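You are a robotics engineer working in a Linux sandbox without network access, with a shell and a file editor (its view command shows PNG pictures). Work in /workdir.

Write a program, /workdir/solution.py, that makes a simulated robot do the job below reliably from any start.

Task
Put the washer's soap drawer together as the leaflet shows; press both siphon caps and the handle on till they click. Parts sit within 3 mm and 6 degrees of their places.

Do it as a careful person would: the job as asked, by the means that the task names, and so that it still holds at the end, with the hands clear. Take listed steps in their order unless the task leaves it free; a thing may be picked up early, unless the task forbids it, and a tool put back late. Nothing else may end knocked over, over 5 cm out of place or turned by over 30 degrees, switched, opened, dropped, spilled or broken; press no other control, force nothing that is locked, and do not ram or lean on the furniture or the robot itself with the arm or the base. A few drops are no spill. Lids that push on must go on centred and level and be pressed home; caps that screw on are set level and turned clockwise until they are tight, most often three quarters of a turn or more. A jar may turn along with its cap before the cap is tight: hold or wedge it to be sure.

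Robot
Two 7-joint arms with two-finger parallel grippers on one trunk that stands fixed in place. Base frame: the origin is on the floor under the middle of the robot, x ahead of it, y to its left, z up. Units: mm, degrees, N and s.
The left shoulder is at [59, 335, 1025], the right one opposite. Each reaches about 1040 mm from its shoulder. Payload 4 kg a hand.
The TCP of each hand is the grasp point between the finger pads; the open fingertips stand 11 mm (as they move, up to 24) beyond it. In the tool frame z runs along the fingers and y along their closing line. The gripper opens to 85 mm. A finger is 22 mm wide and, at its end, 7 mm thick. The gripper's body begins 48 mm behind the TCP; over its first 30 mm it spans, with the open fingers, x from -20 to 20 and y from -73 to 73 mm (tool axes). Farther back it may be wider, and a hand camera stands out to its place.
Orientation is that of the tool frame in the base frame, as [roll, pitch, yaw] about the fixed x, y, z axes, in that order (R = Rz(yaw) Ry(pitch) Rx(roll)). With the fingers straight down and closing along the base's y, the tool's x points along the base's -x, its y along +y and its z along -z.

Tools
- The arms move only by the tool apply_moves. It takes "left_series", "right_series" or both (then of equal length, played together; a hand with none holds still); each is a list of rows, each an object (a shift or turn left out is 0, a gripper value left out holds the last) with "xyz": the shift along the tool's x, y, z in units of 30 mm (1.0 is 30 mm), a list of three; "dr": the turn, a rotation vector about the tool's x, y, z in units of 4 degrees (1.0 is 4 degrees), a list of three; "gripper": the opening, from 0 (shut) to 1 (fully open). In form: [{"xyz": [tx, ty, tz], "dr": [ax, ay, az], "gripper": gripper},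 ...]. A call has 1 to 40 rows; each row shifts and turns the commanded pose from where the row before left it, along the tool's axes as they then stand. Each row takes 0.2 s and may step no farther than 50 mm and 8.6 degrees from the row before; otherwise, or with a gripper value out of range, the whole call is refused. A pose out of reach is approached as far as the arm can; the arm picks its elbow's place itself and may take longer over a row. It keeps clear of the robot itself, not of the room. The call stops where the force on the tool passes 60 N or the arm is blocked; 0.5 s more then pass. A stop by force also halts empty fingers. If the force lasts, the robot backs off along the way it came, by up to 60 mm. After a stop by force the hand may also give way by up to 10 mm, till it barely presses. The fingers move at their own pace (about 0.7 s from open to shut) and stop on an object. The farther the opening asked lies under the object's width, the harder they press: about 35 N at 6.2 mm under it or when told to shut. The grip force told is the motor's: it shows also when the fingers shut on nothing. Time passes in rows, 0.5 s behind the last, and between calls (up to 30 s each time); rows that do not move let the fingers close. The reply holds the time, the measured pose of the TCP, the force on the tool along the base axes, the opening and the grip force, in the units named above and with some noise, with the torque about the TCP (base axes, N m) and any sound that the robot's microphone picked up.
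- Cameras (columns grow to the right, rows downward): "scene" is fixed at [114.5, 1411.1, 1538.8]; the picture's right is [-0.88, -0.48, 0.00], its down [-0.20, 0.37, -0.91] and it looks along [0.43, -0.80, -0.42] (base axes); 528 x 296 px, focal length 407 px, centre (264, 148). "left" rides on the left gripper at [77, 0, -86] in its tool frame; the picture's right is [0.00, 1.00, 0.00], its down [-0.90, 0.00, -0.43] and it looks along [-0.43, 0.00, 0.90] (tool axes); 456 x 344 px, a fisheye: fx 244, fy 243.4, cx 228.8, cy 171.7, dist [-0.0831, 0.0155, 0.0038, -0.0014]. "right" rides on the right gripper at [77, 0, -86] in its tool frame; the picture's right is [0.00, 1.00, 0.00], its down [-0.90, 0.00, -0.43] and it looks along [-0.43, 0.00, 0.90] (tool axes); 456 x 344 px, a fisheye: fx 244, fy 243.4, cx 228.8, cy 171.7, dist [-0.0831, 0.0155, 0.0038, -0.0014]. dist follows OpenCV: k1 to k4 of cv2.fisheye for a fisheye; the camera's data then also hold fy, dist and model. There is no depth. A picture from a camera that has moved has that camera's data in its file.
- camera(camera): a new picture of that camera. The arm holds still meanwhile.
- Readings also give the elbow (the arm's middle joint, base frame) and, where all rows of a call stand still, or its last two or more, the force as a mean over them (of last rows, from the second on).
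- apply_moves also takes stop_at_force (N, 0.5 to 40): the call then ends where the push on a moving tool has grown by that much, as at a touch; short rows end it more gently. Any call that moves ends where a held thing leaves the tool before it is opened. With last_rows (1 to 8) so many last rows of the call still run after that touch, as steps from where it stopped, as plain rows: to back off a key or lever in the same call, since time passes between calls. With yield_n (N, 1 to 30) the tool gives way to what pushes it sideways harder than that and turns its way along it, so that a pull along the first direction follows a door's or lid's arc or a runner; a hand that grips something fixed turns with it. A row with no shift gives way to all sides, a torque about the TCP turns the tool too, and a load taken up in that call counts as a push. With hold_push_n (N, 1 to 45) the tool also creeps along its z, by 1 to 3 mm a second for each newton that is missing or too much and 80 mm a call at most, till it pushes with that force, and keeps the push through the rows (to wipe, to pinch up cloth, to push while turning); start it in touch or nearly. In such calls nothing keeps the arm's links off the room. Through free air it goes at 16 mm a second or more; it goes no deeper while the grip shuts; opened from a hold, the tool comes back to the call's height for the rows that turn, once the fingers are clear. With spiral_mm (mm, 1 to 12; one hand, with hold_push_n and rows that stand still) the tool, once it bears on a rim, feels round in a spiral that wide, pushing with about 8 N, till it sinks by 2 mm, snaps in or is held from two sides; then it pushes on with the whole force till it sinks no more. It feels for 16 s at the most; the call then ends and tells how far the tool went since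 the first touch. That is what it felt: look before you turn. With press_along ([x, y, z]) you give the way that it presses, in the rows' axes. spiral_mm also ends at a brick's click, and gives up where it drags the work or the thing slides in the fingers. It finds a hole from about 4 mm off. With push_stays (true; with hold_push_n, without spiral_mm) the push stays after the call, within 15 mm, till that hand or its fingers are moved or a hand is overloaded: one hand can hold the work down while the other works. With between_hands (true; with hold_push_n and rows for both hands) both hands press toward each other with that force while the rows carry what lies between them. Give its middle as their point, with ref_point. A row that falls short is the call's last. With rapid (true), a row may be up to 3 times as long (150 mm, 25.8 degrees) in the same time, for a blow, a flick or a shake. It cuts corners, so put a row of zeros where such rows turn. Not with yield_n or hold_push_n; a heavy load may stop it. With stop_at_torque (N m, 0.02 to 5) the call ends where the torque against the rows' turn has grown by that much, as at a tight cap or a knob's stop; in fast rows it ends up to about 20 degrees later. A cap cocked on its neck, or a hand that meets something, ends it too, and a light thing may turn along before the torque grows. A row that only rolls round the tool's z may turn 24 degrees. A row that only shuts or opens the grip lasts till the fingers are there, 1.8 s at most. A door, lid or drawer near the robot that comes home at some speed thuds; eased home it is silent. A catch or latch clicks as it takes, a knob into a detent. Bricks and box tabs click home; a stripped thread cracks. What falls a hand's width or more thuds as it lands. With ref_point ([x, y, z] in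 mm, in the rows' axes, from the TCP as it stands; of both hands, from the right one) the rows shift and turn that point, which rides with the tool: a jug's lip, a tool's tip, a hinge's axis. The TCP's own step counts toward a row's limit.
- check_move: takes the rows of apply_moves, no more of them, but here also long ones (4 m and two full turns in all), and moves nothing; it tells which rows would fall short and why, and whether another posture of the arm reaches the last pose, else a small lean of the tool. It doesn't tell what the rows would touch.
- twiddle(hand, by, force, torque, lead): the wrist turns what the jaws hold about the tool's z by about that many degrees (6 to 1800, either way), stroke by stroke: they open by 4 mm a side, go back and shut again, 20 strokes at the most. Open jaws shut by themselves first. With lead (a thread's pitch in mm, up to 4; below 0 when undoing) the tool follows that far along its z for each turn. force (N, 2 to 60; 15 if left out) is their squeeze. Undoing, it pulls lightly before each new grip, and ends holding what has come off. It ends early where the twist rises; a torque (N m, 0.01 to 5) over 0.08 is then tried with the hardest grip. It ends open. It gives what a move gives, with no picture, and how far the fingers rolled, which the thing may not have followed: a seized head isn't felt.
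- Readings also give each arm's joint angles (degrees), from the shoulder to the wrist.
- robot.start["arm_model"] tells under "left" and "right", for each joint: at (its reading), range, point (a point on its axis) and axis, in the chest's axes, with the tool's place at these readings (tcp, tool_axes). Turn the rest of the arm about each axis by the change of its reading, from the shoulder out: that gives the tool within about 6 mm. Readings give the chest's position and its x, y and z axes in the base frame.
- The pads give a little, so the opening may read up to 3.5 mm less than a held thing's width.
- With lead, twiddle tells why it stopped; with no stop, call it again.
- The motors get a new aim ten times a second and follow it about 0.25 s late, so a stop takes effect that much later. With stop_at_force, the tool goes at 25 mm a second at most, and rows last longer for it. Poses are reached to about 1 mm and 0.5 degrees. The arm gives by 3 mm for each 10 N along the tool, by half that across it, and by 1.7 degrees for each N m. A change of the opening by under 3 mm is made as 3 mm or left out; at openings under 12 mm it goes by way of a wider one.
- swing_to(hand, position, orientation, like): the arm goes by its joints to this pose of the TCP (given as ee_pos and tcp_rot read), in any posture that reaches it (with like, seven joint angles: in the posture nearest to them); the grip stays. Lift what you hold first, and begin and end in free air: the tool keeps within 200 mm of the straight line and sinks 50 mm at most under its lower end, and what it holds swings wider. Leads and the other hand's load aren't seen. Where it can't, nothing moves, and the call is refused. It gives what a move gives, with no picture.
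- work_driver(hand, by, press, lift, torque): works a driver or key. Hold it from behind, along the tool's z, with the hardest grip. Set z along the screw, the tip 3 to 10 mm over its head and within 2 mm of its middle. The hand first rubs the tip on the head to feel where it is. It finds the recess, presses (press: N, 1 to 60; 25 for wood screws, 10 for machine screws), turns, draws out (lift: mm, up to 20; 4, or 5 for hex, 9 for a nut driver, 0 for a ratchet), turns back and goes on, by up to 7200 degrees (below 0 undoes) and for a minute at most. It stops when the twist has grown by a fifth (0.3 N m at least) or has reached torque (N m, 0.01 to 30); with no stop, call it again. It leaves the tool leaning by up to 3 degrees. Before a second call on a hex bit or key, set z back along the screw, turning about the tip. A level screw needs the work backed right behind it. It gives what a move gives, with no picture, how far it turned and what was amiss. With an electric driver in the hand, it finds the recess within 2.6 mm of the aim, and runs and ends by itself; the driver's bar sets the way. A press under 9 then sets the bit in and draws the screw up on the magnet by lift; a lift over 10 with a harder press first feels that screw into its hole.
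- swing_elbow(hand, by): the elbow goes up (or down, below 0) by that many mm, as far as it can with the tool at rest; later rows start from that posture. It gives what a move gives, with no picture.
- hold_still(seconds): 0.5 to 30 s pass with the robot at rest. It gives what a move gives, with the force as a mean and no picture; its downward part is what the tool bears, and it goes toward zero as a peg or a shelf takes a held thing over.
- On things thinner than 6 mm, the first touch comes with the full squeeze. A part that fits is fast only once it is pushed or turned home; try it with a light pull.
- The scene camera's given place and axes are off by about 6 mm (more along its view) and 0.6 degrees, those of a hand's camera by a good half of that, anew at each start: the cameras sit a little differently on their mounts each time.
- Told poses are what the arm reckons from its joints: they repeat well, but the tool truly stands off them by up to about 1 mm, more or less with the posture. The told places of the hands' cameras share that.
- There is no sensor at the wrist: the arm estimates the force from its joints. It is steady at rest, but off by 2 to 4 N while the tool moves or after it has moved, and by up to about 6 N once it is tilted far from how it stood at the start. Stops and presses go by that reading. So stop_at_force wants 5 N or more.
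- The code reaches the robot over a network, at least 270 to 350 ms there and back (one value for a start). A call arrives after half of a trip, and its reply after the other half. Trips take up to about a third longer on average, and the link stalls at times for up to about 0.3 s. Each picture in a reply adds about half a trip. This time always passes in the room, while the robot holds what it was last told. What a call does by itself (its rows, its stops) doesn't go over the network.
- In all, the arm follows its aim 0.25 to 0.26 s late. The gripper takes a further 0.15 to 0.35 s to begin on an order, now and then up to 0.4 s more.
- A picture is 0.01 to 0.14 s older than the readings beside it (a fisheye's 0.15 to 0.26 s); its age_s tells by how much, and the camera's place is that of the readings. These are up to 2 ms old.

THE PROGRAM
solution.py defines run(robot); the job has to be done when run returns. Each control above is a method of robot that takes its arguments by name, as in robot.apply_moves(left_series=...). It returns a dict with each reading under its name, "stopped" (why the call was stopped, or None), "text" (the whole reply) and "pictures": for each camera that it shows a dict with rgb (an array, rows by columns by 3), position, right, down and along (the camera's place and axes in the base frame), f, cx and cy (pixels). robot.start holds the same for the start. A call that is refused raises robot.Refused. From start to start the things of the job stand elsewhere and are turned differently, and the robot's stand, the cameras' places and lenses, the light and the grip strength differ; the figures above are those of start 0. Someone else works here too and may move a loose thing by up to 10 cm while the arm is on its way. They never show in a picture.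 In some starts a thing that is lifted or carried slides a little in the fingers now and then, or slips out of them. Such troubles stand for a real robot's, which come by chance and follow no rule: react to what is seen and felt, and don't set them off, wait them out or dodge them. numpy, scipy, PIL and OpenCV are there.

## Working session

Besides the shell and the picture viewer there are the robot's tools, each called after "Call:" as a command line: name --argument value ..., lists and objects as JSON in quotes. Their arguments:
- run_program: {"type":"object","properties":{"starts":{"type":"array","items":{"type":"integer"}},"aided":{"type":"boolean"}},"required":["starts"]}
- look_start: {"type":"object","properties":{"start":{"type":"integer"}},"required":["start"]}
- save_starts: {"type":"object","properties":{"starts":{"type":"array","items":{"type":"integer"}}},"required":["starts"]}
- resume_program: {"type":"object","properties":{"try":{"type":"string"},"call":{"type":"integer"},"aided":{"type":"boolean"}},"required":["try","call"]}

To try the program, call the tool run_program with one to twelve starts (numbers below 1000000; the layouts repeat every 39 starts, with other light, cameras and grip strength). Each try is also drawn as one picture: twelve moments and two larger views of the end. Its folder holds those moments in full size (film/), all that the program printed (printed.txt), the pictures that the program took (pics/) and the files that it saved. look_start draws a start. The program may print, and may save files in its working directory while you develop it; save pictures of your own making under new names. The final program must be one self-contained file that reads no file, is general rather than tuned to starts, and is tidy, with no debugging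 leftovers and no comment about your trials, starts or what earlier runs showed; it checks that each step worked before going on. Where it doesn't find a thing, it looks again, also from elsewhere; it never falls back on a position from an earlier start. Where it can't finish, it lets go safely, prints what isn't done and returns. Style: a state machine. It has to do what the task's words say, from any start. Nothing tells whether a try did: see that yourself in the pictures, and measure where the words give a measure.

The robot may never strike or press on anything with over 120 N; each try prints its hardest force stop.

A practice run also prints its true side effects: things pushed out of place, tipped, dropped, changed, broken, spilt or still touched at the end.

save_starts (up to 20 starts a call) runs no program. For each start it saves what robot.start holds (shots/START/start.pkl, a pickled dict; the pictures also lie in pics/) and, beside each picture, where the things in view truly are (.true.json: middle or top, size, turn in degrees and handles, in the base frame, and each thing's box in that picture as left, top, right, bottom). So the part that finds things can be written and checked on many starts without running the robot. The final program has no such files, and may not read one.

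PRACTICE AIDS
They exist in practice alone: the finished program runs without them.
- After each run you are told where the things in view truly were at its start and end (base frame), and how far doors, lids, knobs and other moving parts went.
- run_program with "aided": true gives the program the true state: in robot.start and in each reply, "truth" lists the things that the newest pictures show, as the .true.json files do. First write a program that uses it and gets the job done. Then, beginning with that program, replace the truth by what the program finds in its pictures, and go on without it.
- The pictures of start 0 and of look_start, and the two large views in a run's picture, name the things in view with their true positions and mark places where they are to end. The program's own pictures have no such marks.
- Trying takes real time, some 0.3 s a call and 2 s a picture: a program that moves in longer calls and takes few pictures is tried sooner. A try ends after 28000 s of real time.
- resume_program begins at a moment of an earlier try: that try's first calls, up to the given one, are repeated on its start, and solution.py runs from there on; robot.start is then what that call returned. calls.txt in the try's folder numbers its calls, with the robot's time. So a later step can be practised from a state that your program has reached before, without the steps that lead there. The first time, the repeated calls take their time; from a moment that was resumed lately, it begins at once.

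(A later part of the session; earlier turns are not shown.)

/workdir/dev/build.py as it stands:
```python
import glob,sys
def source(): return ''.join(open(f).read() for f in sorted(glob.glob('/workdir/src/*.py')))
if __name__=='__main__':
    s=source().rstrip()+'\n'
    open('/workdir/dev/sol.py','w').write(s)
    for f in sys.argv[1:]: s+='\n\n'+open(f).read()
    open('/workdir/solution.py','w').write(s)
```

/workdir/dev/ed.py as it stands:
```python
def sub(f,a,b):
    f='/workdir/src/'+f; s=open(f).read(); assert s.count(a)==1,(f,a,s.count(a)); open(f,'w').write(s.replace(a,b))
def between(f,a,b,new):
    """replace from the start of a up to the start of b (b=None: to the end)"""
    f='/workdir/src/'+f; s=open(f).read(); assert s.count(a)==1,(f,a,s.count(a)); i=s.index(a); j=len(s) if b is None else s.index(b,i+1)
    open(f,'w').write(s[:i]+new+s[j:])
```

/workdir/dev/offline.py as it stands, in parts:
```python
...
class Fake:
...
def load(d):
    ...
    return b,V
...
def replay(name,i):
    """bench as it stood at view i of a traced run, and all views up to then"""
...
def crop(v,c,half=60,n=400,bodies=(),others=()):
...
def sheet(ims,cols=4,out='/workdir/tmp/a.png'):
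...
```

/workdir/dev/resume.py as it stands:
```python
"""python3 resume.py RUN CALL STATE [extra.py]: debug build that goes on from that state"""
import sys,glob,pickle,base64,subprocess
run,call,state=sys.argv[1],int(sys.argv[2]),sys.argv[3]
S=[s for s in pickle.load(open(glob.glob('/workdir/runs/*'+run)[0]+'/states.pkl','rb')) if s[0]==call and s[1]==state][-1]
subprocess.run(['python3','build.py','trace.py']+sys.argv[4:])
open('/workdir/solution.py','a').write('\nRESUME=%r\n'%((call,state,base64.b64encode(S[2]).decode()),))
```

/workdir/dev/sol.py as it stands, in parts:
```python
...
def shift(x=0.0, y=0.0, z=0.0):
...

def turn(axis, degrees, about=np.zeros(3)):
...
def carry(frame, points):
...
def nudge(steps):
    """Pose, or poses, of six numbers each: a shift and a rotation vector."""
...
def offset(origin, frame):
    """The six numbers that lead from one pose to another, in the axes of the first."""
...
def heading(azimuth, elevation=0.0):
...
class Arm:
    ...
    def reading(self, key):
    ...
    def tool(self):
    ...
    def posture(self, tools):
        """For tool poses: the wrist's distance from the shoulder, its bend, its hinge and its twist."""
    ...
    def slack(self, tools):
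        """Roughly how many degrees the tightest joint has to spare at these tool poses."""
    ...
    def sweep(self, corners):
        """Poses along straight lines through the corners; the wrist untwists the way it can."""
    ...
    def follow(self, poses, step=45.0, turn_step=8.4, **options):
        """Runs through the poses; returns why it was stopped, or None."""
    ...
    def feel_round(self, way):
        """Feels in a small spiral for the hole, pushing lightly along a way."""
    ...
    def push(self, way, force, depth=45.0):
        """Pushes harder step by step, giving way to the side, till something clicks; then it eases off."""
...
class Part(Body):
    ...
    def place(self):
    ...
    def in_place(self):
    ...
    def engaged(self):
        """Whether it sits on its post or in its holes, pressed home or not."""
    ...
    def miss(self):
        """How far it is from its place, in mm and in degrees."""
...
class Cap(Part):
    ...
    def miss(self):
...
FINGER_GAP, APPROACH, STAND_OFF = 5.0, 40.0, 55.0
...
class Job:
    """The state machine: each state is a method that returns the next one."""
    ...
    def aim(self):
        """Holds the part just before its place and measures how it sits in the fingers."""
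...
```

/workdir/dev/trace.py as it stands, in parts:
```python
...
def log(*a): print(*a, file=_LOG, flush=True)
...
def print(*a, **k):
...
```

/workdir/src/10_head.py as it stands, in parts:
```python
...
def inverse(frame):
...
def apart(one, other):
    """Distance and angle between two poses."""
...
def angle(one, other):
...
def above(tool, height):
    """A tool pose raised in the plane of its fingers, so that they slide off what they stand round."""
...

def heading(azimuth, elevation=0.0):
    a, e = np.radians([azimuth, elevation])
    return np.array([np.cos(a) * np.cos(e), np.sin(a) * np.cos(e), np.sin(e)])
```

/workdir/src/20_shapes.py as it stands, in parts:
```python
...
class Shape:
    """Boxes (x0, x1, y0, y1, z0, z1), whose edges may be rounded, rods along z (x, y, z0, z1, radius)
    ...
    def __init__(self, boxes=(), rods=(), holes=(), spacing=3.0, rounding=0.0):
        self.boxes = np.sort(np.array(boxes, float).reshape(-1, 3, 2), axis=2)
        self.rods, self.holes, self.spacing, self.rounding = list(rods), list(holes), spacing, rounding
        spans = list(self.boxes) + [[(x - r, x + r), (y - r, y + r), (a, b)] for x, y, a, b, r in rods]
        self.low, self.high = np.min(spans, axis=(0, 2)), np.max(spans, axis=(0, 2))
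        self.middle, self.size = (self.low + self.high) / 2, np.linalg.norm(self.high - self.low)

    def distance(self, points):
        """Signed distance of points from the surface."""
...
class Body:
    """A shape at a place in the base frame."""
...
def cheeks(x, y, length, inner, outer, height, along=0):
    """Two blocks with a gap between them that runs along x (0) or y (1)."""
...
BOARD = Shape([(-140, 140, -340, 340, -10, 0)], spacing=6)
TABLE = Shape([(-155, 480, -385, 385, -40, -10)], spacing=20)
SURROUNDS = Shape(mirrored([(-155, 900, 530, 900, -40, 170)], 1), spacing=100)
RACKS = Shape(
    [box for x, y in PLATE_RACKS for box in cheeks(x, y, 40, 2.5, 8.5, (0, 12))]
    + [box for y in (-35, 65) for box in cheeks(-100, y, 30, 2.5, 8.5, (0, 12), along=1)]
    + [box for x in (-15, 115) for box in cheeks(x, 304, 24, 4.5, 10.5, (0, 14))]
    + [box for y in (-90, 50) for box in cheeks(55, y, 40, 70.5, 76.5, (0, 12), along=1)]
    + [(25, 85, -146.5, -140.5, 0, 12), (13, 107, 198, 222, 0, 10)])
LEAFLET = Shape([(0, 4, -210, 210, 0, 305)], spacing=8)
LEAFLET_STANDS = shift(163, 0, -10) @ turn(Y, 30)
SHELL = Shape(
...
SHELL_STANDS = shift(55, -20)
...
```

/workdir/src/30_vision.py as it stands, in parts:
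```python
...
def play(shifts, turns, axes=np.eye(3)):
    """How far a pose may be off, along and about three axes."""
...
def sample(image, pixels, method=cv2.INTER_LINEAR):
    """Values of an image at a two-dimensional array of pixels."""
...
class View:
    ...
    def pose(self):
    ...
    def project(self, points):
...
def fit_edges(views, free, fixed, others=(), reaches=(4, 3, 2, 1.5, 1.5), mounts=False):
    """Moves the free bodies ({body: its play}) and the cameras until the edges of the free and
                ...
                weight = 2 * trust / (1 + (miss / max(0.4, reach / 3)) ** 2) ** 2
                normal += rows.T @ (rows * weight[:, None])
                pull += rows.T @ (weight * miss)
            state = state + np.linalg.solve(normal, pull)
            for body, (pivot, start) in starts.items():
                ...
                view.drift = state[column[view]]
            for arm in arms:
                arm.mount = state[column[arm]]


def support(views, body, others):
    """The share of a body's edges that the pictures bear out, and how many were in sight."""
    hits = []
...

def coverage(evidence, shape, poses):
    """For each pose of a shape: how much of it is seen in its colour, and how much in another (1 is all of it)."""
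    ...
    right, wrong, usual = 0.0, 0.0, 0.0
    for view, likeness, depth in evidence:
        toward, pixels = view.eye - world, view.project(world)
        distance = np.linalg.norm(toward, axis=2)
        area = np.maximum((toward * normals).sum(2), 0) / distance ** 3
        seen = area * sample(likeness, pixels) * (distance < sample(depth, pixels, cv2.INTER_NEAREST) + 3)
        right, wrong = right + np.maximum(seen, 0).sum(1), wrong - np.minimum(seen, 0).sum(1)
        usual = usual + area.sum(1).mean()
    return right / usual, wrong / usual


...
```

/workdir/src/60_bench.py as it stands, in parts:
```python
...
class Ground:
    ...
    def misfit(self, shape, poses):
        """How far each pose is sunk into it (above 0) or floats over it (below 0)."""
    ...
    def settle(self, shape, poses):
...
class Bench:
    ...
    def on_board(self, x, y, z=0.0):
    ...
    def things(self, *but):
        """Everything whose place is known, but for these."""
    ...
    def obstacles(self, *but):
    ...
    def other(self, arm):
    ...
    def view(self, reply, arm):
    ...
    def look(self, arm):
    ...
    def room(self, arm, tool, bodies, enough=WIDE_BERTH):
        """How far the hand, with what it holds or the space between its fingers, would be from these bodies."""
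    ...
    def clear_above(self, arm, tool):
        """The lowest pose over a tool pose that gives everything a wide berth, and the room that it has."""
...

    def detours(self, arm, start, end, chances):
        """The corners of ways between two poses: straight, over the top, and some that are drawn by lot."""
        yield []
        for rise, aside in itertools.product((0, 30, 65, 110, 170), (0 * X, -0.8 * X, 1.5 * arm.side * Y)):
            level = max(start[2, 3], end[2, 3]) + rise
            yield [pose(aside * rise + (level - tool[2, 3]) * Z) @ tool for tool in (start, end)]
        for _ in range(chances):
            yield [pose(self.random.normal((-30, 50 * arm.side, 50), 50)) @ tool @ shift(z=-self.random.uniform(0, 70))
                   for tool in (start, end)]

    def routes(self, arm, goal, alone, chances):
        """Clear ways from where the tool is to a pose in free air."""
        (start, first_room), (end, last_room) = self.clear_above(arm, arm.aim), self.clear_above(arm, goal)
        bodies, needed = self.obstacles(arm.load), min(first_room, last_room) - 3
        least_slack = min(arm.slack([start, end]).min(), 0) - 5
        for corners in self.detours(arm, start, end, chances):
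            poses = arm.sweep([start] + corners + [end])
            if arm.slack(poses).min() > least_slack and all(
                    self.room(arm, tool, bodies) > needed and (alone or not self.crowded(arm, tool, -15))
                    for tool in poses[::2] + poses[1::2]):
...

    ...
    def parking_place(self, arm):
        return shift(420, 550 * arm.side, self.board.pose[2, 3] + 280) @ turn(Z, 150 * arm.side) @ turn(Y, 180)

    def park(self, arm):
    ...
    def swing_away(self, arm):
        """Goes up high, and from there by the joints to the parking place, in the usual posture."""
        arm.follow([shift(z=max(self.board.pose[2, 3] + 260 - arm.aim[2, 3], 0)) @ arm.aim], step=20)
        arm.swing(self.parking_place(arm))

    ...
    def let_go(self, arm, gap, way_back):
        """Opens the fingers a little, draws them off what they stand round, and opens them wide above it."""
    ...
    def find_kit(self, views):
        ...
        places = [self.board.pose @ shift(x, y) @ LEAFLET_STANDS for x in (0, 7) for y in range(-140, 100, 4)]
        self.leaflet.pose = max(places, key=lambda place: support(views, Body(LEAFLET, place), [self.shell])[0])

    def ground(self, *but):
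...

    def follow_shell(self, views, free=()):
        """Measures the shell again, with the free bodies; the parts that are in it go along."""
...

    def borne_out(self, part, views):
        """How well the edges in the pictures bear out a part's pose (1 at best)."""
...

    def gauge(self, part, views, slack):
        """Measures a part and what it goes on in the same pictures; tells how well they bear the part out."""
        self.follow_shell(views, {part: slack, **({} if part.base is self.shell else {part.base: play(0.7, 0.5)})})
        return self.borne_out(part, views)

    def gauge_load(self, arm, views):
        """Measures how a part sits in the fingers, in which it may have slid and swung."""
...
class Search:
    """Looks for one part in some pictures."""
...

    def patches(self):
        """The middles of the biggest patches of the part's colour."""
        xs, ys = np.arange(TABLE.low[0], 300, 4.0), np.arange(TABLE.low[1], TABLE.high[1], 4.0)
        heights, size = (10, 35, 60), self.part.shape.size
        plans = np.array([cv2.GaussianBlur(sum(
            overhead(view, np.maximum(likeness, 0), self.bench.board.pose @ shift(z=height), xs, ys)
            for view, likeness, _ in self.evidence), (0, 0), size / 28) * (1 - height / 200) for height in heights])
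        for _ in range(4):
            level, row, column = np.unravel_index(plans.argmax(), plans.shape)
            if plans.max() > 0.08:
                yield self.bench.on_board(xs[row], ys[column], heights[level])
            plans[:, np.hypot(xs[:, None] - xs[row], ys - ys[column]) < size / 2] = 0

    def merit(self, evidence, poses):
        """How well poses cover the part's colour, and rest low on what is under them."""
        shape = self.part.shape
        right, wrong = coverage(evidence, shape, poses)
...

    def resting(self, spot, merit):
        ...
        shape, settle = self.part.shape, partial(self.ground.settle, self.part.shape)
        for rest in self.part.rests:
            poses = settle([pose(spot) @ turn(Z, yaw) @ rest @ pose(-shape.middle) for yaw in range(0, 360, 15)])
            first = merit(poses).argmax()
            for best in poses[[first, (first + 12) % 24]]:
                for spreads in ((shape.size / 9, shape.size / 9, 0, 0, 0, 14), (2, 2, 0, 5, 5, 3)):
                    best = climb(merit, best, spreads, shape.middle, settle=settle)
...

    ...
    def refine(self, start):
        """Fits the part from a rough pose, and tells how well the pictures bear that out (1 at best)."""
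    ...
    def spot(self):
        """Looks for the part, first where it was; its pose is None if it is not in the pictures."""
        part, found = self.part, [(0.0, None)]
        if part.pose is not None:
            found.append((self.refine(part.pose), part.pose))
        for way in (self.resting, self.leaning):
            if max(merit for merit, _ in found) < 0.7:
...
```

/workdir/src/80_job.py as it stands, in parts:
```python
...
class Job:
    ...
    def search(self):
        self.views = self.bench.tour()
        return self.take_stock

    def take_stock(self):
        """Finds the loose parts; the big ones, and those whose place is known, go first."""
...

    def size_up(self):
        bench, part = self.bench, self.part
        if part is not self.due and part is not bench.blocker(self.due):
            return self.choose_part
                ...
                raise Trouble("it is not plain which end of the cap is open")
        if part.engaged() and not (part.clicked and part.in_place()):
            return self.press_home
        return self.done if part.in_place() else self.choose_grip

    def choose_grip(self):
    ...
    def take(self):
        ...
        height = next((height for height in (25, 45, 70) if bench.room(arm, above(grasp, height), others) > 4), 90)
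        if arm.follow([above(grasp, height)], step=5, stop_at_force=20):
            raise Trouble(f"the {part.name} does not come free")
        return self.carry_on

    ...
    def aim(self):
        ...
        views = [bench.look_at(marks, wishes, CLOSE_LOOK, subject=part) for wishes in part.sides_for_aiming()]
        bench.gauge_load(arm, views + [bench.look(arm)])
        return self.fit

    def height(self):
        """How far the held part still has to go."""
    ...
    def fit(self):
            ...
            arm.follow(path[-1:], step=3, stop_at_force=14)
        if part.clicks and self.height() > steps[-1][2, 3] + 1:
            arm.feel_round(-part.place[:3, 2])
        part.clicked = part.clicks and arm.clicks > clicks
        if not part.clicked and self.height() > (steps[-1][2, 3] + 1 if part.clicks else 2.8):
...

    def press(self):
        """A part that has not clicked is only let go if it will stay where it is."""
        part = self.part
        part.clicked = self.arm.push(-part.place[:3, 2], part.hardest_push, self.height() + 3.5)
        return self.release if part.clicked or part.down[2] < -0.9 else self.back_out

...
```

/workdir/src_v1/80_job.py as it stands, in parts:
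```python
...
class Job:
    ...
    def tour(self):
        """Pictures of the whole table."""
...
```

View /workdir/tmp/a.png

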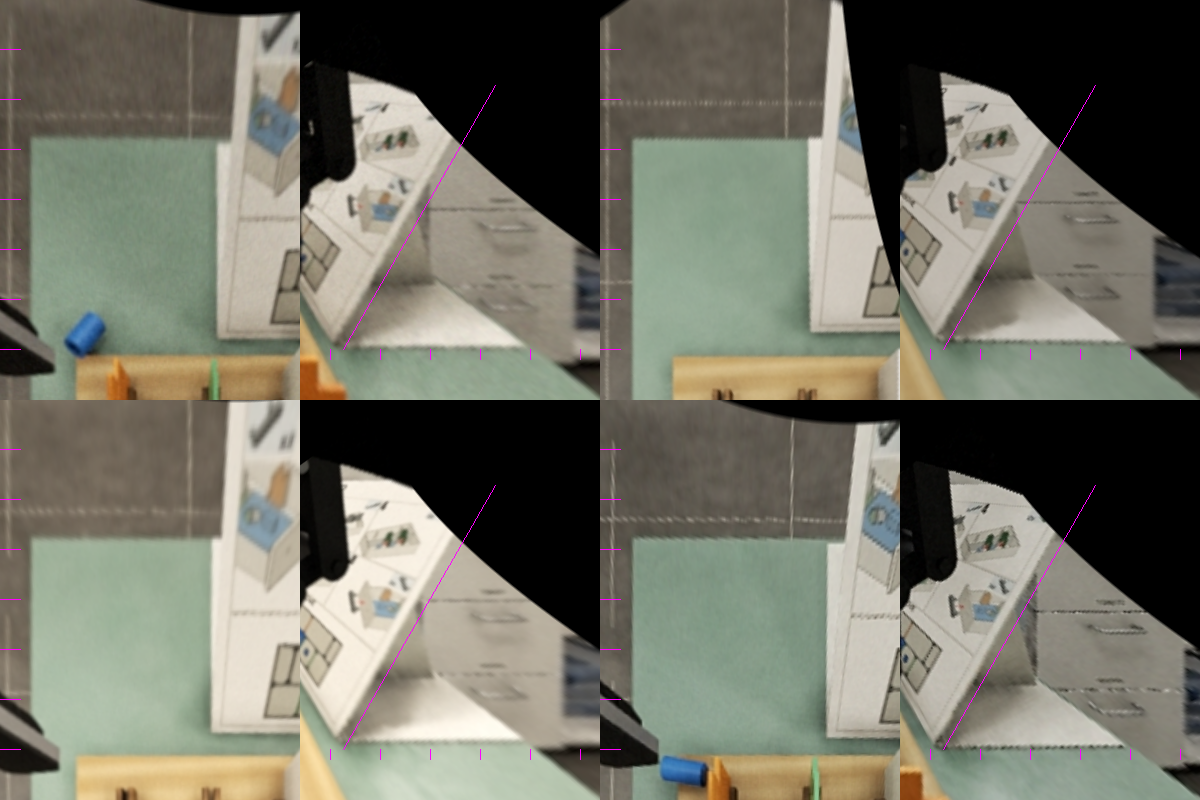

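```bash
cd /workdir/dev; export OMP_NUM_THREADS=1 OPENBLAS_NUM_THREADS=1; python3 - <<'E'
from ed import *
sub('20_shapes.py','TABLE = Shape([(-155, 480,','TABLE = Shape([(-155, 360,')
sub('20_shapes.py','''LEAFLET = Shape([(0, 4, -210, 210, 0, 305)], spacing=8)
''','''SHEET = Shape([(0, 4, -210, 210, 0, 305)], spacing=8)
LEAFLET = Shape([(-3, 6, -213, 213, -3, 308)] + [(x, x + 56, -213, 213, 0.58 * x, 0.58 * x + 40) for x in (0, 56, 112)], spacing=8)
''')
sub('60_bench.py','Body(LEAFLET, place)','Body(SHEET, place)')
between('60_bench.py','    def patches(self):','    def merit(','''    def patches(self):
        """The middles of the biggest patches of the part's colour on which the pictures agree."""
        grid = np.moveaxis(np.mgrid[TABLE.low[0]:TABLE.high[0]:4, TABLE.low[1]:TABLE.high[1]:4, :1], 0, -1)[:, :, 0]
        spots, size, plans = [carry(self.bench.board.pose, grid + height * Z) for height in (2, 14, 35, 60)], self.part.shape.size, []
        for level, points in enumerate(spots):
            votes = np.array([vote(seen, points) for seen in self.evidence])
            pro, contra = np.maximum(votes, 0).sum(0), np.maximum(-votes, 0).sum(0)
            plans.append(cv2.GaussianBlur(np.maximum(pro - 0.7 * contra, 0.15 * pro), (0, 0), size / 20) * (1 - level / 10))
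        plans, spots = np.array(plans), np.array(spots)
        for _ in range(4):
            spot = spots[np.unravel_index(plans.argmax(), plans.shape)]
            if plans.max() > 0.03:
                yield spot
            plans[np.linalg.norm((spots - spot)[..., :2], axis=-1) < size / 2] = 0

''')
sub('60_bench.py','''            poses = settle([pose(spot) @ turn(Z, yaw) @ rest @ pose(-shape.middle) for yaw in range(0, 360, 15)])
            first = merit(poses).argmax()
            for best in poses[[first, (first + 12) % 24]]:
''','''            poses = settle(pose(spot) @ nudge(steps) @ rest @ pose(-shape.middle))
            first = poses[merit(poses).argmax()]
            for best in (first, turn(Z, 180, carry(first, shape.middle)) @ first):
''')
sub('60_bench.py','''        for rest in self.part.rests:
''','''        steps = [(*heading(azimuth) * shape.size / 6 * far, 0, 0, yaw) for yaw in range(0, 360, 15)
                 for far, azimuth in [(0, 0)] + [(1, azimuth) for azimuth in range(0, 360, 60)]]
        for rest in self.part.rests:
''')
sub('30_vision.py','''def coverage(evidence''','''def vote(seen, points):
    """The likeness that a picture shows at a two-dimensional array of points; 0 where something known hides them."""
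    pixels, distance = seen.view.project(points), np.linalg.norm(seen.view.eye - points, axis=-1)
    return sample(seen.likeness, pixels) * (distance < sample(seen.depth, pixels, cv2.INTER_NEAREST) + 3)


def coverage(evidence''')
sub('30_vision.py','''    for view, likeness, depth in evidence:
        toward, pixels = view.eye - world, view.project(world)
        distance = np.linalg.norm(toward, axis=2)
        area = np.maximum((toward * normals).sum(2), 0) / distance ** 3
        seen = area * sample(likeness, pixels) * (distance < sample(depth, pixels, cv2.INTER_NEAREST) + 3)
        right, wrong = right + np.maximum(seen, 0).sum(1), wrong - np.minimum(seen, 0).sum(1)
''','''    for seen in evidence:
        toward = seen.view.eye - world
        area = np.maximum((toward * normals).sum(2), 0) / np.linalg.norm(toward, axis=2) ** 3
        votes = area * vote(seen, world)
        right, wrong = right + np.maximum(votes, 0).sum(1), wrong - np.minimum(votes, 0).sum(1)
''')
E
(timeout 570 python3 t_handle.py 0 > ../tmp/h0.txt & timeout 570 python3 t_handle.py 1 > ../tmp/h1.txt; wait); cat ../tmp/h0.txt ../tmp/h1.txt | sed 's/, /,/g; s/  */ /g; s/0\././g' | cut -c1-130
```

```text
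022_start0 12 True [ 92. 363. 1.] [ .3 .8 -.2] [.65,.63,.4,.5,.38,.45,.5,.51,.51,.53,.5,.56] 12
022_start0 122 True [ 92. 363. 1.] [-.1 1.5 1.5] [.6,.61,.46,.4,.47,.48,.45,.44,.46,.45,.42,.46] 11
022_start12 12 True [ 14. 22. 8.] [.3 .9 . ] [.85,.84,.85,.85,.56,.56] 9
022_start12 116 True [ 56. 128. 12.] [.2 9.4 6.4] [.44,.76,.74,.75,.42,.63] 10
022_start12 126 True [ 56. 128. 12.] [ .4 1.1 6.7] [.56,.56,.54,.56,.53,.45,.42,.49,.45,.31,.45,.36] 22
022_start12 136 True [ 56. 128. 12.] [ .4 -.5 -.3] [.55,.58,.63,.63,.63,.6,.62,.57,.44,.42,.44,.31] 23
022_start17 12 True [ 21. 205. 18.] [-.7 .3 -.5] [.84,.84,.84,.84,.55,.55] 12
022_start22 12 True [-63. -8. 8.] [-.7 -.1 -.5] [.81,.58,.81,.62,.61,.61] 8
022_start26 12 True [ 78. 215. 17.] [.7 1.3 .3] [.77,.77,.5,.75,.75,.75] 8
022_start3 12 True [-99. 344. 7.] [-.9 -1.2 3.4] [.84,.84,.48,.52,.36,.53] 4
036_start1 12 True [109. 21. 9.] [-.2 .4 -1. ] [.47,.52,.8,.79,.52,.51] 8
036_start11 12 True [ 18. 171. 8.] [-.4 .8 -.2] [.87,.86,.52,.52,.52,.54] 10
036_start15 12 True [-76. 315. 8.] [ .4 .5 -.4] [.73,.59,.59,.71,.56,.71] 6
036_start18 12 True [-61. 22. 8.] [-.8 -.7 -.3] [.81,.82,.54,.54,.48,.48] 9
036_start5 12 True [ 63. 149. 8.] [-.2 .2 -.5] [.79,.78,.79,.51,.55,.54] 10
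036_start5 113 True [ 63. 149. 8.] [ .7 .1 -.5] [.77,.55,.76,.58,.55,.57] 6
036_start5 128 True [ 63. 149. 8.] [ .3 -1.6 -.3] [.69,.71,.72,.56,.56,.6] 8
036_start5 138 True [ 63. 149. 8.] [ .7 -1.6 .4] [.65,.62,.64,.53,.66,.54,.65,.66,.63,.66,.66,.64] 23
036_start5 88 True [ 63. 149. 8.] [-.3 .1 -.5] [.64,.57,.59,.58,.62,.57,.66,.77,.64,.59,.49,.18] 22
036_start8 12 True [-4. 249. 9.] [ .1 1. -.5] [.83,.61,.31,.37,.83,.31] 7
022_start1 12 True [109. 21. 9.] [-. .3 -1.1] [.8,.54,.57,.79,.54,.56] 9
022_start13 12 True [ 6. 21. 2.] [ .5 -3.3 7.2] [.7,.7,.7,.7,.36,.38] 10
022_start13 102 True [ 6. 21. 2.] [-. -3.3 7. ] [.7,.35,.47,.56,.56,.46,.49,.53,.48,.38,.5,.49] 24
022_start13 117 True [ 6. 21. 2.] [-.1 -3.3 7. ] [.71,.37,.45,.58,.58,.45] 10
022_start13 132 True [ 6. 21. 2.] [ . -3.2 7. ] [.7,.35,.47,.53,.7,.44,.65,.5,.61,.54,.49,.34] 23
022_start2 12 True [101. 354. 3.] [ .2 -1.1 3. ] [.66,.71,.53,.52,.56,.57] 6
022_start2 90 True [101. 354. 3.] [ 1.3 -.7 2.1] [.6,.63,.56,.63,.6,.52,.56,.6,.6,.57,.43,.57] 15
022_start25 12 True [ 12. 18. 11.] [ .4 .5 -.3] [.88,.89,.89,.56,.59,.54] 12
022_start28 12 True [ 33. 231. 12.] [ .4 -.7 -.9] [.74,.74,.74,.74,.57,.43] 9
022_start28 101 True [ 52. 129. 13.] [-.2 -1. -1.1] [.67,.49,.68,.48,.5,.51,.67,.54,.5,.52,.67,.53] 22
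022_start28 111 True [ 52. 129. 13.] [-.2 -1.2 -.3] [.54,.66,.66,.55,.54,.49,.89,.49,.63,.63,.48,.33] 25
022_start28 121 True [ 52. 129. 13.] [ . -2.1 -1.7] [.64,.64,.44,.58,.48,.56,.69,.67,.53,.55,.54,.48] 24
022_start7 12 True [-53. -13. 9.] [ .1 -.3 -.7] [.76,.76,.54,.54,.54,.54] 7
036_start10 12 True [-105. 258. 8.] [-.7 .1 -.2] [.86,.65,.65,.86,.65,.66] 5
036_start10 92 True [-105. 258. 8.] [-.9 -.3 -.4] [.65,.83,.61,.83,.83,.66] 6
036_start14 12 True [ 11. 177. 8.] [-.3 .3 -.3] [.83,.55,.83,.83,.58,.56] 9
036_start16 12 True [-54. 174. 8.] [ .2 -. -.1] [.88,.49,.5,.89,.89,.89] 8
036_start4 12 True [-3. 228. 8.] [.5 .5 .2] [.74,.74,.74,.54,.54,.53] 9
036_start6 12 True [ 78. 243. 8.] [ .6 -.1 -.2] [.79,.6,.62,.8,.8,.6] 7
036_start6 85 True [ 78. 243. 8.] [ 1.2 -.1 -.2] [.85,.85,.85,.64,.64,.64] 6
036_start9 12 True [ 88. 171. 9.] [-.1 .4 -.3] [.86,.85,.85,.86,.55,.55] 9
```

```bash
cd /workdir/dev; ./lg 022_start13 "== find .handle" 170 | head -24; grep "spot handle" ../runs/022_start13/log.txt | head -2 | cut -c1-170
```

```text
== find [handle] t=1067 cpu=140 views=87 call=453
  spot handle False [59.6, 206.3, 27.2]  [0.48] [-0.1, -3.8, 7.3] [87, 88]
== look_round [handle] t=1085 cpu=143 views=89 call=461
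  spot handle False None  [0.44, 0.31, 0.3, 0.45, 0.46, 0.47, 0.47, 0.34]  [87, 88, 89, 90]
== search [handle] t=1112 cpu=161 views=92 call=471
  spot handle True [59.9, 206.2, 26.9] [-0, -0.03, -1] [0.36, 0.54, 0.45, 0.54, 0.55, 0.44, 0.23, 0.47] [0.3, -4, 7] [92, 93, 94, 95]
== find [handle] t=1212 cpu=183 views=102 call=509
  spot handle False [59.9, 206.2, 26.9]  [0.44] [0.3, -4, 7] [102, 103]
== look_round [handle] t=1242 cpu=185 views=104 call=515
  spot handle False None  [0.34, 0.26, 0.34, 0.4, 0.44, 0.35, 0.48, 0.32]  [102, 103, 104, 105]
== search [handle] t=1261 cpu=200 views=107 call=524
  spot handle True [59.7, 206.2, 26.8] [0, 0.04, -1] [0.35, 0.18, 0.46, 0.62, 0.63, 0.18, 0.5, 0.44] [0, -4, 7] [107, 108, 109, 110]
== find [handle] t=1356 cpu=221 views=117 call=560
  spot handle False [59.7, 206.2, 26.8]  [0.46] [0, -4, 7] [117, 118]
== look_round [handle] t=1385 cpu=224 views=119 call=566
  spot handle False None  [0.32, 0.34, 0.35, 0.33, 0.3, 0.31, 0.29, 0.28]  [117, 118, 119, 120]
== search [handle] t=1404 cpu=240 views=122 call=575
  spot handle True [59.6, 207.8, 26.7] [-0, -0.16, -0.99] [0.37, 0.53, 0.45, 0.65, 0.65, 0.43, 0.13, 0.51] [-0.1, -2.4, 6.8] [122, 123, 124, 125]
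== find [handle] t=1501 cpu=263 views=132 call=611
  spot handle False [59.6, 207.8, 26.7]  [0.45] [-0.1, -2.4, 6.8] [132, 133]
== look_round [handle] t=1531 cpu=265 views=134 call=617
  spot handle True [60.2, 211.3, 19.5] [-0, 0.09, -1] [0.34, 0.33, 0.32, 0.49, 0.46, 0.34, 0.35, 0.42] [0.5, 1.1, -0.4] [132, 133, 134, 135]
  plan left shift w 16 tilts [5, 35] slack [33, 31] room [8, 8] to [-110, 275, 2]
== reach [handle] t=1550 cpu=284 views=137 call=626
  spot handle True [59.6, 206.3, 27.2] [0.0, -0.04, -1.0] [0.47, 0.62, 0.35, 0.47, 0.47, 0.48, 0.48, 0.36] [-0.1, -3.8, 7.3] [2, 3, 4, 5]
  spot handle False [59.6, 206.3, 27.2]  [0.48] [-0.1, -3.8, 7.3] [87, 88]
```

```bash
cd /workdir/dev; export OMP_NUM_THREADS=1 OPENBLAS_NUM_THREADS=1; python3 - <<'E'
from ed import *
sub('20_shapes.py','''    + [(25, 85, -146.5, -140.5, 0, 12), (13, 107, 198, 222, 0, 10)])''','''    + cheeks(60, 210, 94, 4, 12, (0, 10)) + [(*span, 206, 214, 0, 10) for span in ((13, 21), (29, 91), (99, 107))]
    + [(25, 85, -146.5, -140.5, 0, 12)])''')
E
cat > e.py <<'E'
from offline import *
b,V=replay('022_start13',91); h=b.parts[-1]; ims=[]
for vs in (V[2:12],V[87:89],V[87:92]):
    S=Search(b,h,vs)
    for z in (0,7):
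        p=b.board.pose@shift(z=z,y=-z/2)@h.rack
        print(round(S.refine(p),2), offset(b.board.pose@h.rack,h.pose).round(1), support(vs,h,b.things(h)), coverage(S.evidence,h.shape,h.pose[None]), S.ground.misfit(h.shape,h.pose[None]))
S.refine(b.board.pose@h.rack)
sheet([crop(v,h.middle,70,450,[h],b.things(h)) for v in V[87:91]])
E
python3 e.py
```

```text
0.9 [ 0.5  0.6  0.   1.1 -0.  -0. ] (np.float64(0.9000762776506483), 1311) (array([0.55353986]), array([0.02245801])) [0.11849005]
0.71 [ 0.1 -2.4  6.6  2.4 -0.1 -0. ] (np.float64(0.7126436781609196), 1392) (array([0.51749947]), array([0.05549095])) [0.59517034]
0.75 [-0.3 -0.4  0.  -0.3  0.4  0.1] (np.float64(0.7453083109919572), 373) (array([0.88413063]), array([0.03751155])) [0.30003296]
0.44 [-1.4  5.9  8.1 16.  -0.2  0.3] (np.float64(0.47835051546391755), 485) (array([0.7163137]), array([0.25864945])) [-0.28464434]
0.83 [-0.4 -0.6 -0.2 -1.2  0.1  0.1] (np.float64(0.8319838056680162), 988) (array([0.87163325]), array([0.04586263])) [0.39839522]
0.36 [-1.6 -2.7  6.9  0.4 -0.   0.1] (np.float64(0.4082051282051282), 975) (array([0.6855977]), array([0.26163354])) [0.12534612]
```

View /workdir/tmp/a.png

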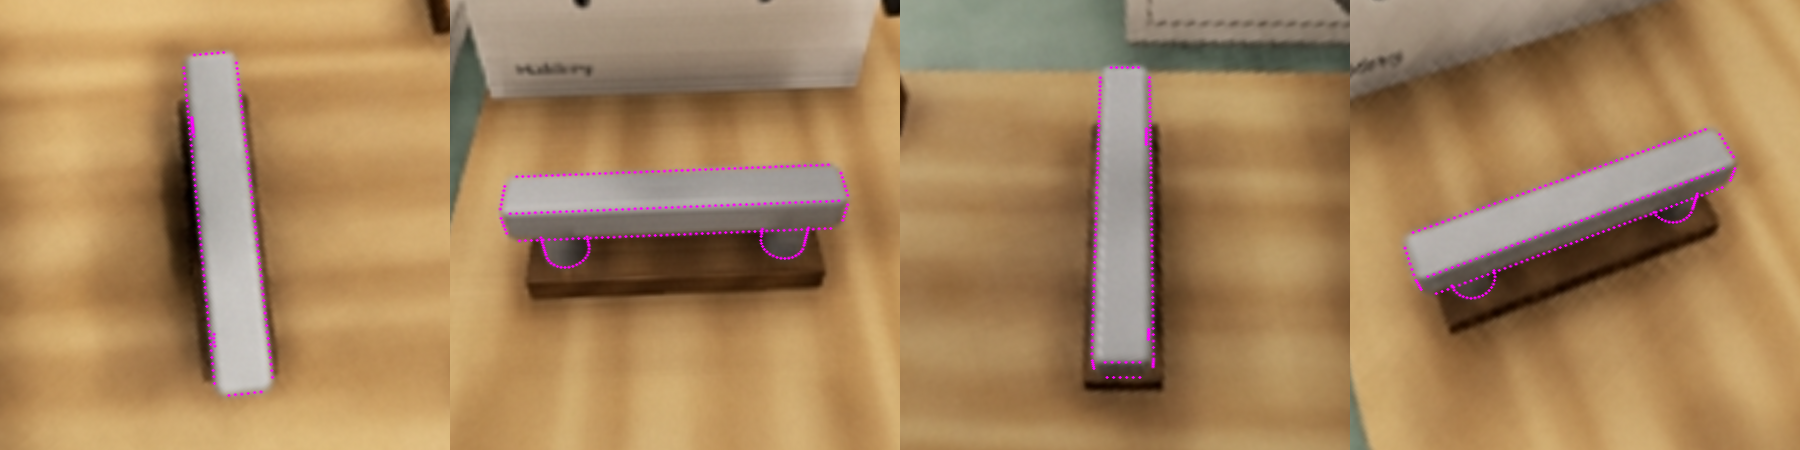

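```bash
cd /workdir/dev; export OMP_NUM_THREADS=1 OPENBLAS_NUM_THREADS=1; cat >> offline.py <<'E'
import io,re
def thaw(run,call,state):
    """job as it stood at a state of a traced run"""
    d=glob.glob(f'/workdir/runs/*{run}')[0]
    S=[s for s in pickle.load(open(d+'/states.pkl','rb')) if s[0]==call and s[1]==state][-1]
    N=int(re.findall(rf'== {state} .*views=(\d+) call={call}\n',open(d+'/log.txt').read())[-1])
    recs=pickle.load(open(d+'/views.pkl','rb')); job=Job(Fake(recs[N-1]['readings'])); b=job.bench
    objs=[job,b,*b.arms,b.board,b.table,b.racks,b.shell,b.leaflet,b.surrounds,*b.parts]
    class U(pickle.Unpickler):
        def persistent_load(self,t): return objs[t[1]] if t[0]=='obj' else globals()[t[1]](*t[2]) if t[0]=='nt' else None
    for o,x in zip(objs,U(io.BytesIO(S[2])).load()): vars(o).update(x)
    for a in b.arms:
        b.readings[a.name+'_ee_pos']=a.aim[:3,3]; b.readings[a.name+'_tcp_rot']=Rotation.from_matrix(a.aim[:3,:3]).as_euler('xyz',degrees=True)
    return job
E
cat > e.py <<'E'
from offline import *
job=thaw('036_start1',55,'set_down'); b=job.bench; arm=job.arm
b.readings['left_opening']=21.2
goal=shift(z=25)@job.plan.place@arm.hold
print(arm.reading('joint angles'),arm.flipped)
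(s,r1),(e,r2)=b.clear_above(arm,arm.aim),b.clear_above(arm,goal)
for t in (arm.aim,s,e,goal): print(t[:3,3].round(),t[:3,2].round(2),arm.slack([t]),[np.round(x) for i,x in enumerate(arm.posture(t)) if i!=2])
print(r1,r2)
for c in itertools.islice(b.detours(arm,s,e,60),24):
    P=arm.sweep([s]+c+[e]); print(len(P),arm.slack(P).min().round(),round(min(b.room(arm,t,b.obstacles(arm.load)) for t in P)),end='; ')
E
python3 e.py; grep -c swing_to ../runs/036*/calls.txt | tr '\n' ' '
```

```text
[ 53.1  68.6  14.1  43.3  20.2  86.6 -78.7] False
[574.  -7. 802.] [ 0.16  0.64 -0.75] [5.90870532] [np.float64(712.0), np.float64(101.0), np.float64(-80.0)]
[574.  -7. 847.] [ 0.16  0.64 -0.75] [4.89647537] [np.float64(714.0), np.float64(104.0), np.float64(-78.0)]
[514. 269. 802.] [ 0.51 -0.7  -0.5 ] [30.37225029] [np.float64(341.0), np.float64(52.0), np.float64(4.0)]
[514. 269. 802.] [ 0.51 -0.7  -0.5 ] [30.37225029] [np.float64(341.0), np.float64(52.0), np.float64(4.0)]
21.0 21.0
23 -6.0 3; 26 -9.0 21; 26 -9.0 21; 26 -9.0 21; 27 -14.0 21; 28 -11.0 21; 28 -15.0 18; 30 -16.0 21; 31 -14.0 21; 32 -14.0 8; 33 -12.0 21; 34 -17.0 21; 38 -2.0 3; 37 -15.0 21; 40 -12.0 21; 46 10.0 0; 32 -33.0 -2; 34 -9.0 16; 38 -17.0 21; 31 -18.0 11; 34 -16.0 21; 32 -15.0 -7; 32 -16.0 21; 32 -15.0 21; ../runs/036_start1/calls.txt:2 ../runs/036_start10/calls.txt:1 ../runs/036_start11/calls.txt:0 ../runs/036_start14/calls.txt:1 ../runs/036_start15/calls.txt:1 ../runs/036_start16/calls.txt:1 ../runs/036_start18/calls.txt:1 ../runs/036_start4/calls.txt:0 ../runs/036_start5/calls.txt:0 ../runs/036_start6/calls.txt:0 ../runs/036_start8/calls.txt:2 ../runs/036_start9/calls.txt:0 
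```

```bash
cd /workdir/dev; export OMP_NUM_THREADS=1 OPENBLAS_NUM_THREADS=1; python3 - <<'E'
from ed import *
# round bodies keep their roll
sub('30_vision.py','''            for arm in arms:
                arm.mount = state[column[arm]]
''','''            for arm in arms:
                arm.mount = state[column[arm]]
    for body, (pivot, start) in starts.items():
        if body.shape.round:
            body.pose = body.pose @ turn(Z, -offset(pivot @ start, body.pose)[5])
''')
sub('20_shapes.py','''        self.middle, self.size = (self.low + self.high) / 2, np.linalg.norm(self.high - self.low)
''','''        self.middle, self.size = (self.low + self.high) / 2, np.linalg.norm(self.high - self.low)
        self.round = not len(self.boxes)
''')
# routes
sub('10_head.py','''def heading(''','''def righted(tool, share):
    """A tool pose with a share of its lean taken out."""
    return turn(np.cross(Z, tool[:3, 2]), share * angle(tool[:3, 2], -Z), about=tool[:3, 3]) @ tool


def heading(''')
between('60_bench.py','    def detours(','    def routes(','''    def detours(self, arm, start, end, chances):
        """The corners of ways between two poses: straight, over the top, and some that are drawn by lot.
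        For a hand that holds a part, those that stay over the board come first."""
        ways = [[]]
        for rise, share, aside in itertools.product((0, 30, 65, 110, 170), (0, 0.6), (0 * X, -0.8 * X, 1.5 * arm.side * Y)):
            level = max(start[2, 3], end[2, 3]) + rise
            if (rise or not aside.any()) and (chances or not share):
                ways.append([pose(aside * rise + (level - tool[2, 3]) * Z) @ righted(tool, share) for tool in (start, end)])
        for _ in range(chances):
            ways.append([pose(self.random.normal((-30, 50 * arm.side, 50), 50))
                         @ righted(tool @ shift(z=-self.random.uniform(0, 70)), self.random.random()) for tool in (start, end)])

        def overhang(corners):
            places = np.abs(carry(inverse(self.board.pose), [tool[:3, 3] for tool in corners + [start, end]]))[:, :2]
            return np.max(places - BOARD.high[:2] + 25, initial=0)

        return sorted(ways, key=overhang) if arm.load else ways

''')
sub('60_bench.py','''        return shift(420, 550 * arm.side, self.board.pose[2, 3] + 280) @ turn(Z, 150 * arm.side) @ turn(Y, 180)''',
'''        """Where a hand waits; with a part in it, it stays over the board."""
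        spot = self.on_board(0, 190 * arm.side, 230) if arm.load else (420, 550 * arm.side, self.board.pose[2, 3] + 280)
        return pose(spot) @ turn(Z, 150 * arm.side) @ turn(Y, 180)''')
sub('60_bench.py','''        arm.follow([shift(z=max(self.board.pose[2, 3] + 260 - arm.aim[2, 3], 0)) @ arm.aim], step=20)
''','''        if arm.load and not self.other(arm).load:
            self.park(self.other(arm))
        arm.follow([shift(z=max(self.parking_place(arm)[2, 3] - 20 - arm.aim[2, 3], 0)) @ arm.aim], step=20)
''')
# the shell may slide
between('60_bench.py','    def follow_shell(','    def borne_out(','''    def fit_shell(self, views, start, slack=play((1, 1.5, 0.5), (0.05, 0.05, 0.3)), free=()):
        """Measures the shell, with the free bodies, from a start; the parts that are in it go along.
        It tells how well the pictures bear the shell out."""
        free = {self.shell: slack, **dict(free)}
        seats = {part: inverse(self.shell.pose) @ part.pose for part in self.parts if part.fitted and part not in free}

        def put(place):
            self.shell.pose = place
            for part, seat in seats.items():
                part.pose = place @ seat

        put(start)
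        fit_edges(views, free, [], self.things(*free), reaches=(5, 4, 3, 2, 1.5, 1.5))
        put(self.shell.pose)
        return support(views, self.shell, self.things(self.shell))[0]

    @property
    def shell_shift(self):
        """How the shell stands off its place in the fixture, which is open toward the front."""
        return offset(self.board.pose @ SHELL_STANDS, self.shell.pose)

    def follow_shell(self, views):
        """Measures the shell again; it may have slid in its fixture, or together with the board."""
        before = self.shell.pose
        found = [(self.fit_shell(views, before), self.shell.pose)]
        if found[0][0] < 0.6:
            found += [(self.fit_shell(views, before @ shift(x, y), play((3, 3, 0.3), (0.05, 0.05, 1))) - 0.08, self.shell.pose)
                      for x, y in itertools.product((0, -5, 5), (0, -6, 6, -12, 12, 20))]
            self.fit_shell(views, max(found, key=lambda result: result[0])[1])
        if apart(before, self.shell.pose)[0] > 3:
            x, y, _, _, _, yaw = self.shell_shift
            boards = [self.board.pose @ SHELL_STANDS @ nudge((x, along, 0, 0, 0, yaw)) @ inverse(SHELL_STANDS)
                      for along in (min(y, 0), y)]
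            self.board.pose = self.racks.pose = max(
                boards, key=lambda board: support(views, Body(RACKS, board), self.things(self.racks, self.board))[0])

''')
sub('60_bench.py','''        self.follow_shell(views, {part: slack, **({} if part.base is self.shell else {part.base: play(0.7, 0.5)})})
''','''        free = {part: slack} if part.base is self.shell else {part: slack, part.base: play(0.7, 0.5)}
        self.fit_shell(views, self.shell.pose, free=free)
''')
sub('80_job.py','''        bench.gauge_load(arm, views + [bench.look(arm)])
''','''        views.append(bench.look(arm))
        bench.follow_shell(views)
        bench.gauge_load(arm, views)
''')
sub('80_job.py','''        if part.clicks and self.height() > steps[-1][2, 3] + 1:
            arm.feel_round(-part.place[:3, 2])
''','''        if isinstance(part, Cap) and self.height() > steps[-1][2, 3] + 1:
            arm.push(-Z, 12, self.height() - steps[-1][2, 3] + 2)
        if part.clicks and self.height() > steps[-1][2, 3] + 1:
            arm.feel_round(-part.place[:3, 2])
''')
sub('80_job.py','''        part = self.part
        part.clicked = self.arm.push(-part.place[:3, 2], part.hardest_push, self.height() + 3.5)
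''','''        part, spare = self.part, 3.5 + max(self.bench.shell_shift[1], 0)
        part.clicked = self.arm.push(-part.place[:3, 2], part.hardest_push, self.height() + spare)
''')
sub('80_job.py','''        if arm.follow([above(grasp, height)], step=5, stop_at_force=20):
''','''        if arm.follow([above(grasp, height)], step=5, stop_at_force=min(11 + 2 * bench.unrest, 20)):
            arm.follow([grasp], step=3, stop_at_force=10)
            bench.let_go(arm, 2, above(grasp, APPROACH))
''')
sub('60_bench.py','''        if part.pose is not None:
            found.append((self.refine(part.pose), part.pose))
''','''        for start in (part.pose, None if part.rack is None else self.bench.board.pose @ part.rack):
            if start is not None and max(merit for merit, _ in found) < 0.7:
                found.append((self.refine(start), part.pose))
''')
sub('60_bench.py','first where it was;','first where it was and where it came;')
E
cat > e.py <<'E'
from offline import *
job=thaw('036_start1',55,'set_down'); b=job.bench; arm=job.arm
b.readings['left_opening']=21.2
goal=shift(z=25)@job.plan.place@arm.hold
t=time.time()
for P in itertools.islice(b.routes(arm,goal,True,60),3): print(len(P),arm.slack(P).min(),max(p[2,3] for p in P),time.time()-t)
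for run,idx in (('036_start9',[20,21]),('036_start9',[25,26]),('036_start18',[77,78]),('036_start18',[85,86]),('036_start18',[73,74]),('036_start15',[54,55])):
    b,V=replay(run,idx[-1]); s0=b.shell.pose; b0=b.board.pose; t=time.time()
    b.follow_shell([V[i] for i in idx]); print(run,idx,offset(s0,b.shell.pose).round(1),offset(b0,b.board.pose).round(1),round(support([V[i] for i in idx],b.shell,b.things(b.shell))[0],2),round(time.time()-t))
E
python3 e.py
```

```text
38 2.158946331244291 847.3078020920175 0.15108466148376465
39 4.8876204010985305 877.3078020920175 0.20697855949401855
39 4.896475373741509 912.3078020920175 0.2616744041442871
036_start9 [20, 21] [ 0.6 10.1  0.4 -0.1 -0.  -0.1] [ 0.9  0.1  0.   0.  -0.  -0.1] 0.65 5
036_start9 [25, 26] [-0.1  0.8  0.1  0.  -0.   0.3] [0. 0. 0. 0. 0. 0.] 0.13 4
036_start18 [77, 78] [ 5.5 -7.5 -0.2  0.   0.1  1.2] [ 5.  -9.3  0.  -0.   0.   1.5] 0.84 4
036_start18 [85, 86] [ 4.7 -2.9  0.2  0.  -0.2  0. ] [ 4.1 -9.6  0.  -0.  -0.   1.5] 0.86 4
036_start18 [73, 74] [ 0.   0.   0.2  0.  -0.  -0. ] [0. 0. 0. 0. 0. 0.] 0.78 0
036_start15 [54, 55] [-0.3 -0.2 -0.1 -0.   0.1  0. ] [0. 0. 0. 0. 0. 0.] 0.78 0
```

```bash
cd /workdir/dev; python3 - <<'E'
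from ed import *
sub('80_job.py','''        self.views = self.bench.tour()
        return self.take_stock
''','''        self.views = self.bench.tour()
        self.bench.follow_shell(self.views)
        return self.take_stock
''')
sub('80_job.py','''        if part.engaged() and not (part.clicked and part.in_place()):
            return self.press_home
        return self.done if part.in_place() else self.choose_grip
''','''        if part.miss()[0] < 30:
            bench.follow_shell(self.views)
            if part.clicked and not part.engaged():
                return self.search
        if part.engaged() and not (part.clicked and part.in_place()):
            return self.press_home
        return self.done if part.in_place() else self.choose_grip
''')
sub('80_job.py','''    def size_up(self):
''','''    def size_up(self):
        """Decides what the part needs; one that has clicked on is not pulled at."""
''')
E
python3 resume.py 036_start9 100 check
```

```text
(no output)
```

Call:
resume_program --try "036_start9" --call 100 --aided true

```text
start 9: the program ran to its end; ended at 3060 s after 942 calls; force stops 0; side effects: none; picture: runs/037_start9/film.png
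truly, at the start (base frame, mm): long divider middle [528.0, -120.0, 785.0], turned -90.0 degrees; short divider middle [713.0, -310.0, 784.0], turned -90.0 degrees; gel flap middle [713.0, -390.0, 784.0], turned -90.0 degrees; sieve middle [613.0, -310.0, 784.0], turned -90.0 degrees; short divider middle [613.0, -390.0, 784.0], turned -90.0 degrees; softener cover middle [532.0, 183.0, 763.0], turned 177.0 degrees; front panel middle [678.0, 200.0, 790.0], turned 180.0 degrees; siphon cap middle [687.0, -423.0, 761.0], turned 16.0 degrees; siphon cap middle [723.0, -358.0, 761.0], turned -159.0 degrees; drawer handle middle [716.0, 71.0, 758.0], turned 178.0 degrees; soap drawer shell middle [683.0, -116.0, 778.0], turned -90.0 degrees; soap drawer job board middle [628.0, -100.0, 752.0], turned -90.0 degrees; soap drawer leaflet middle [886.0, -90.0, 873.0], turned -90.0 degrees
truly, at the end (base frame, mm): long divider middle [683.0, -121.0, 789.0], turned -90.0 degrees; short divider middle [649.0, -101.0, 788.0], turned -90.0 degrees; gel flap middle [717.0, -81.0, 788.0], turned -90.0 degrees; sieve middle [716.0, -206.0, 788.0], turned -90.0 degrees; short divider middle [649.0, -171.0, 788.0], turned -90.0 degrees; softener cover middle [649.0, -51.0, 813.0], turned -90.0 degrees; front panel middle [683.0, 8.0, 790.0], turned 180.0 degrees; siphon cap middle [649.0, -71.0, 775.0], turned -82.0 degrees; siphon cap middle [649.0, -136.0, 775.0], turned 105.0 degrees; drawer handle middle [683.0, 26.0, 795.0], turned 180.0 degrees
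check: the handle is not seen in its place
The drawer is put together.
```

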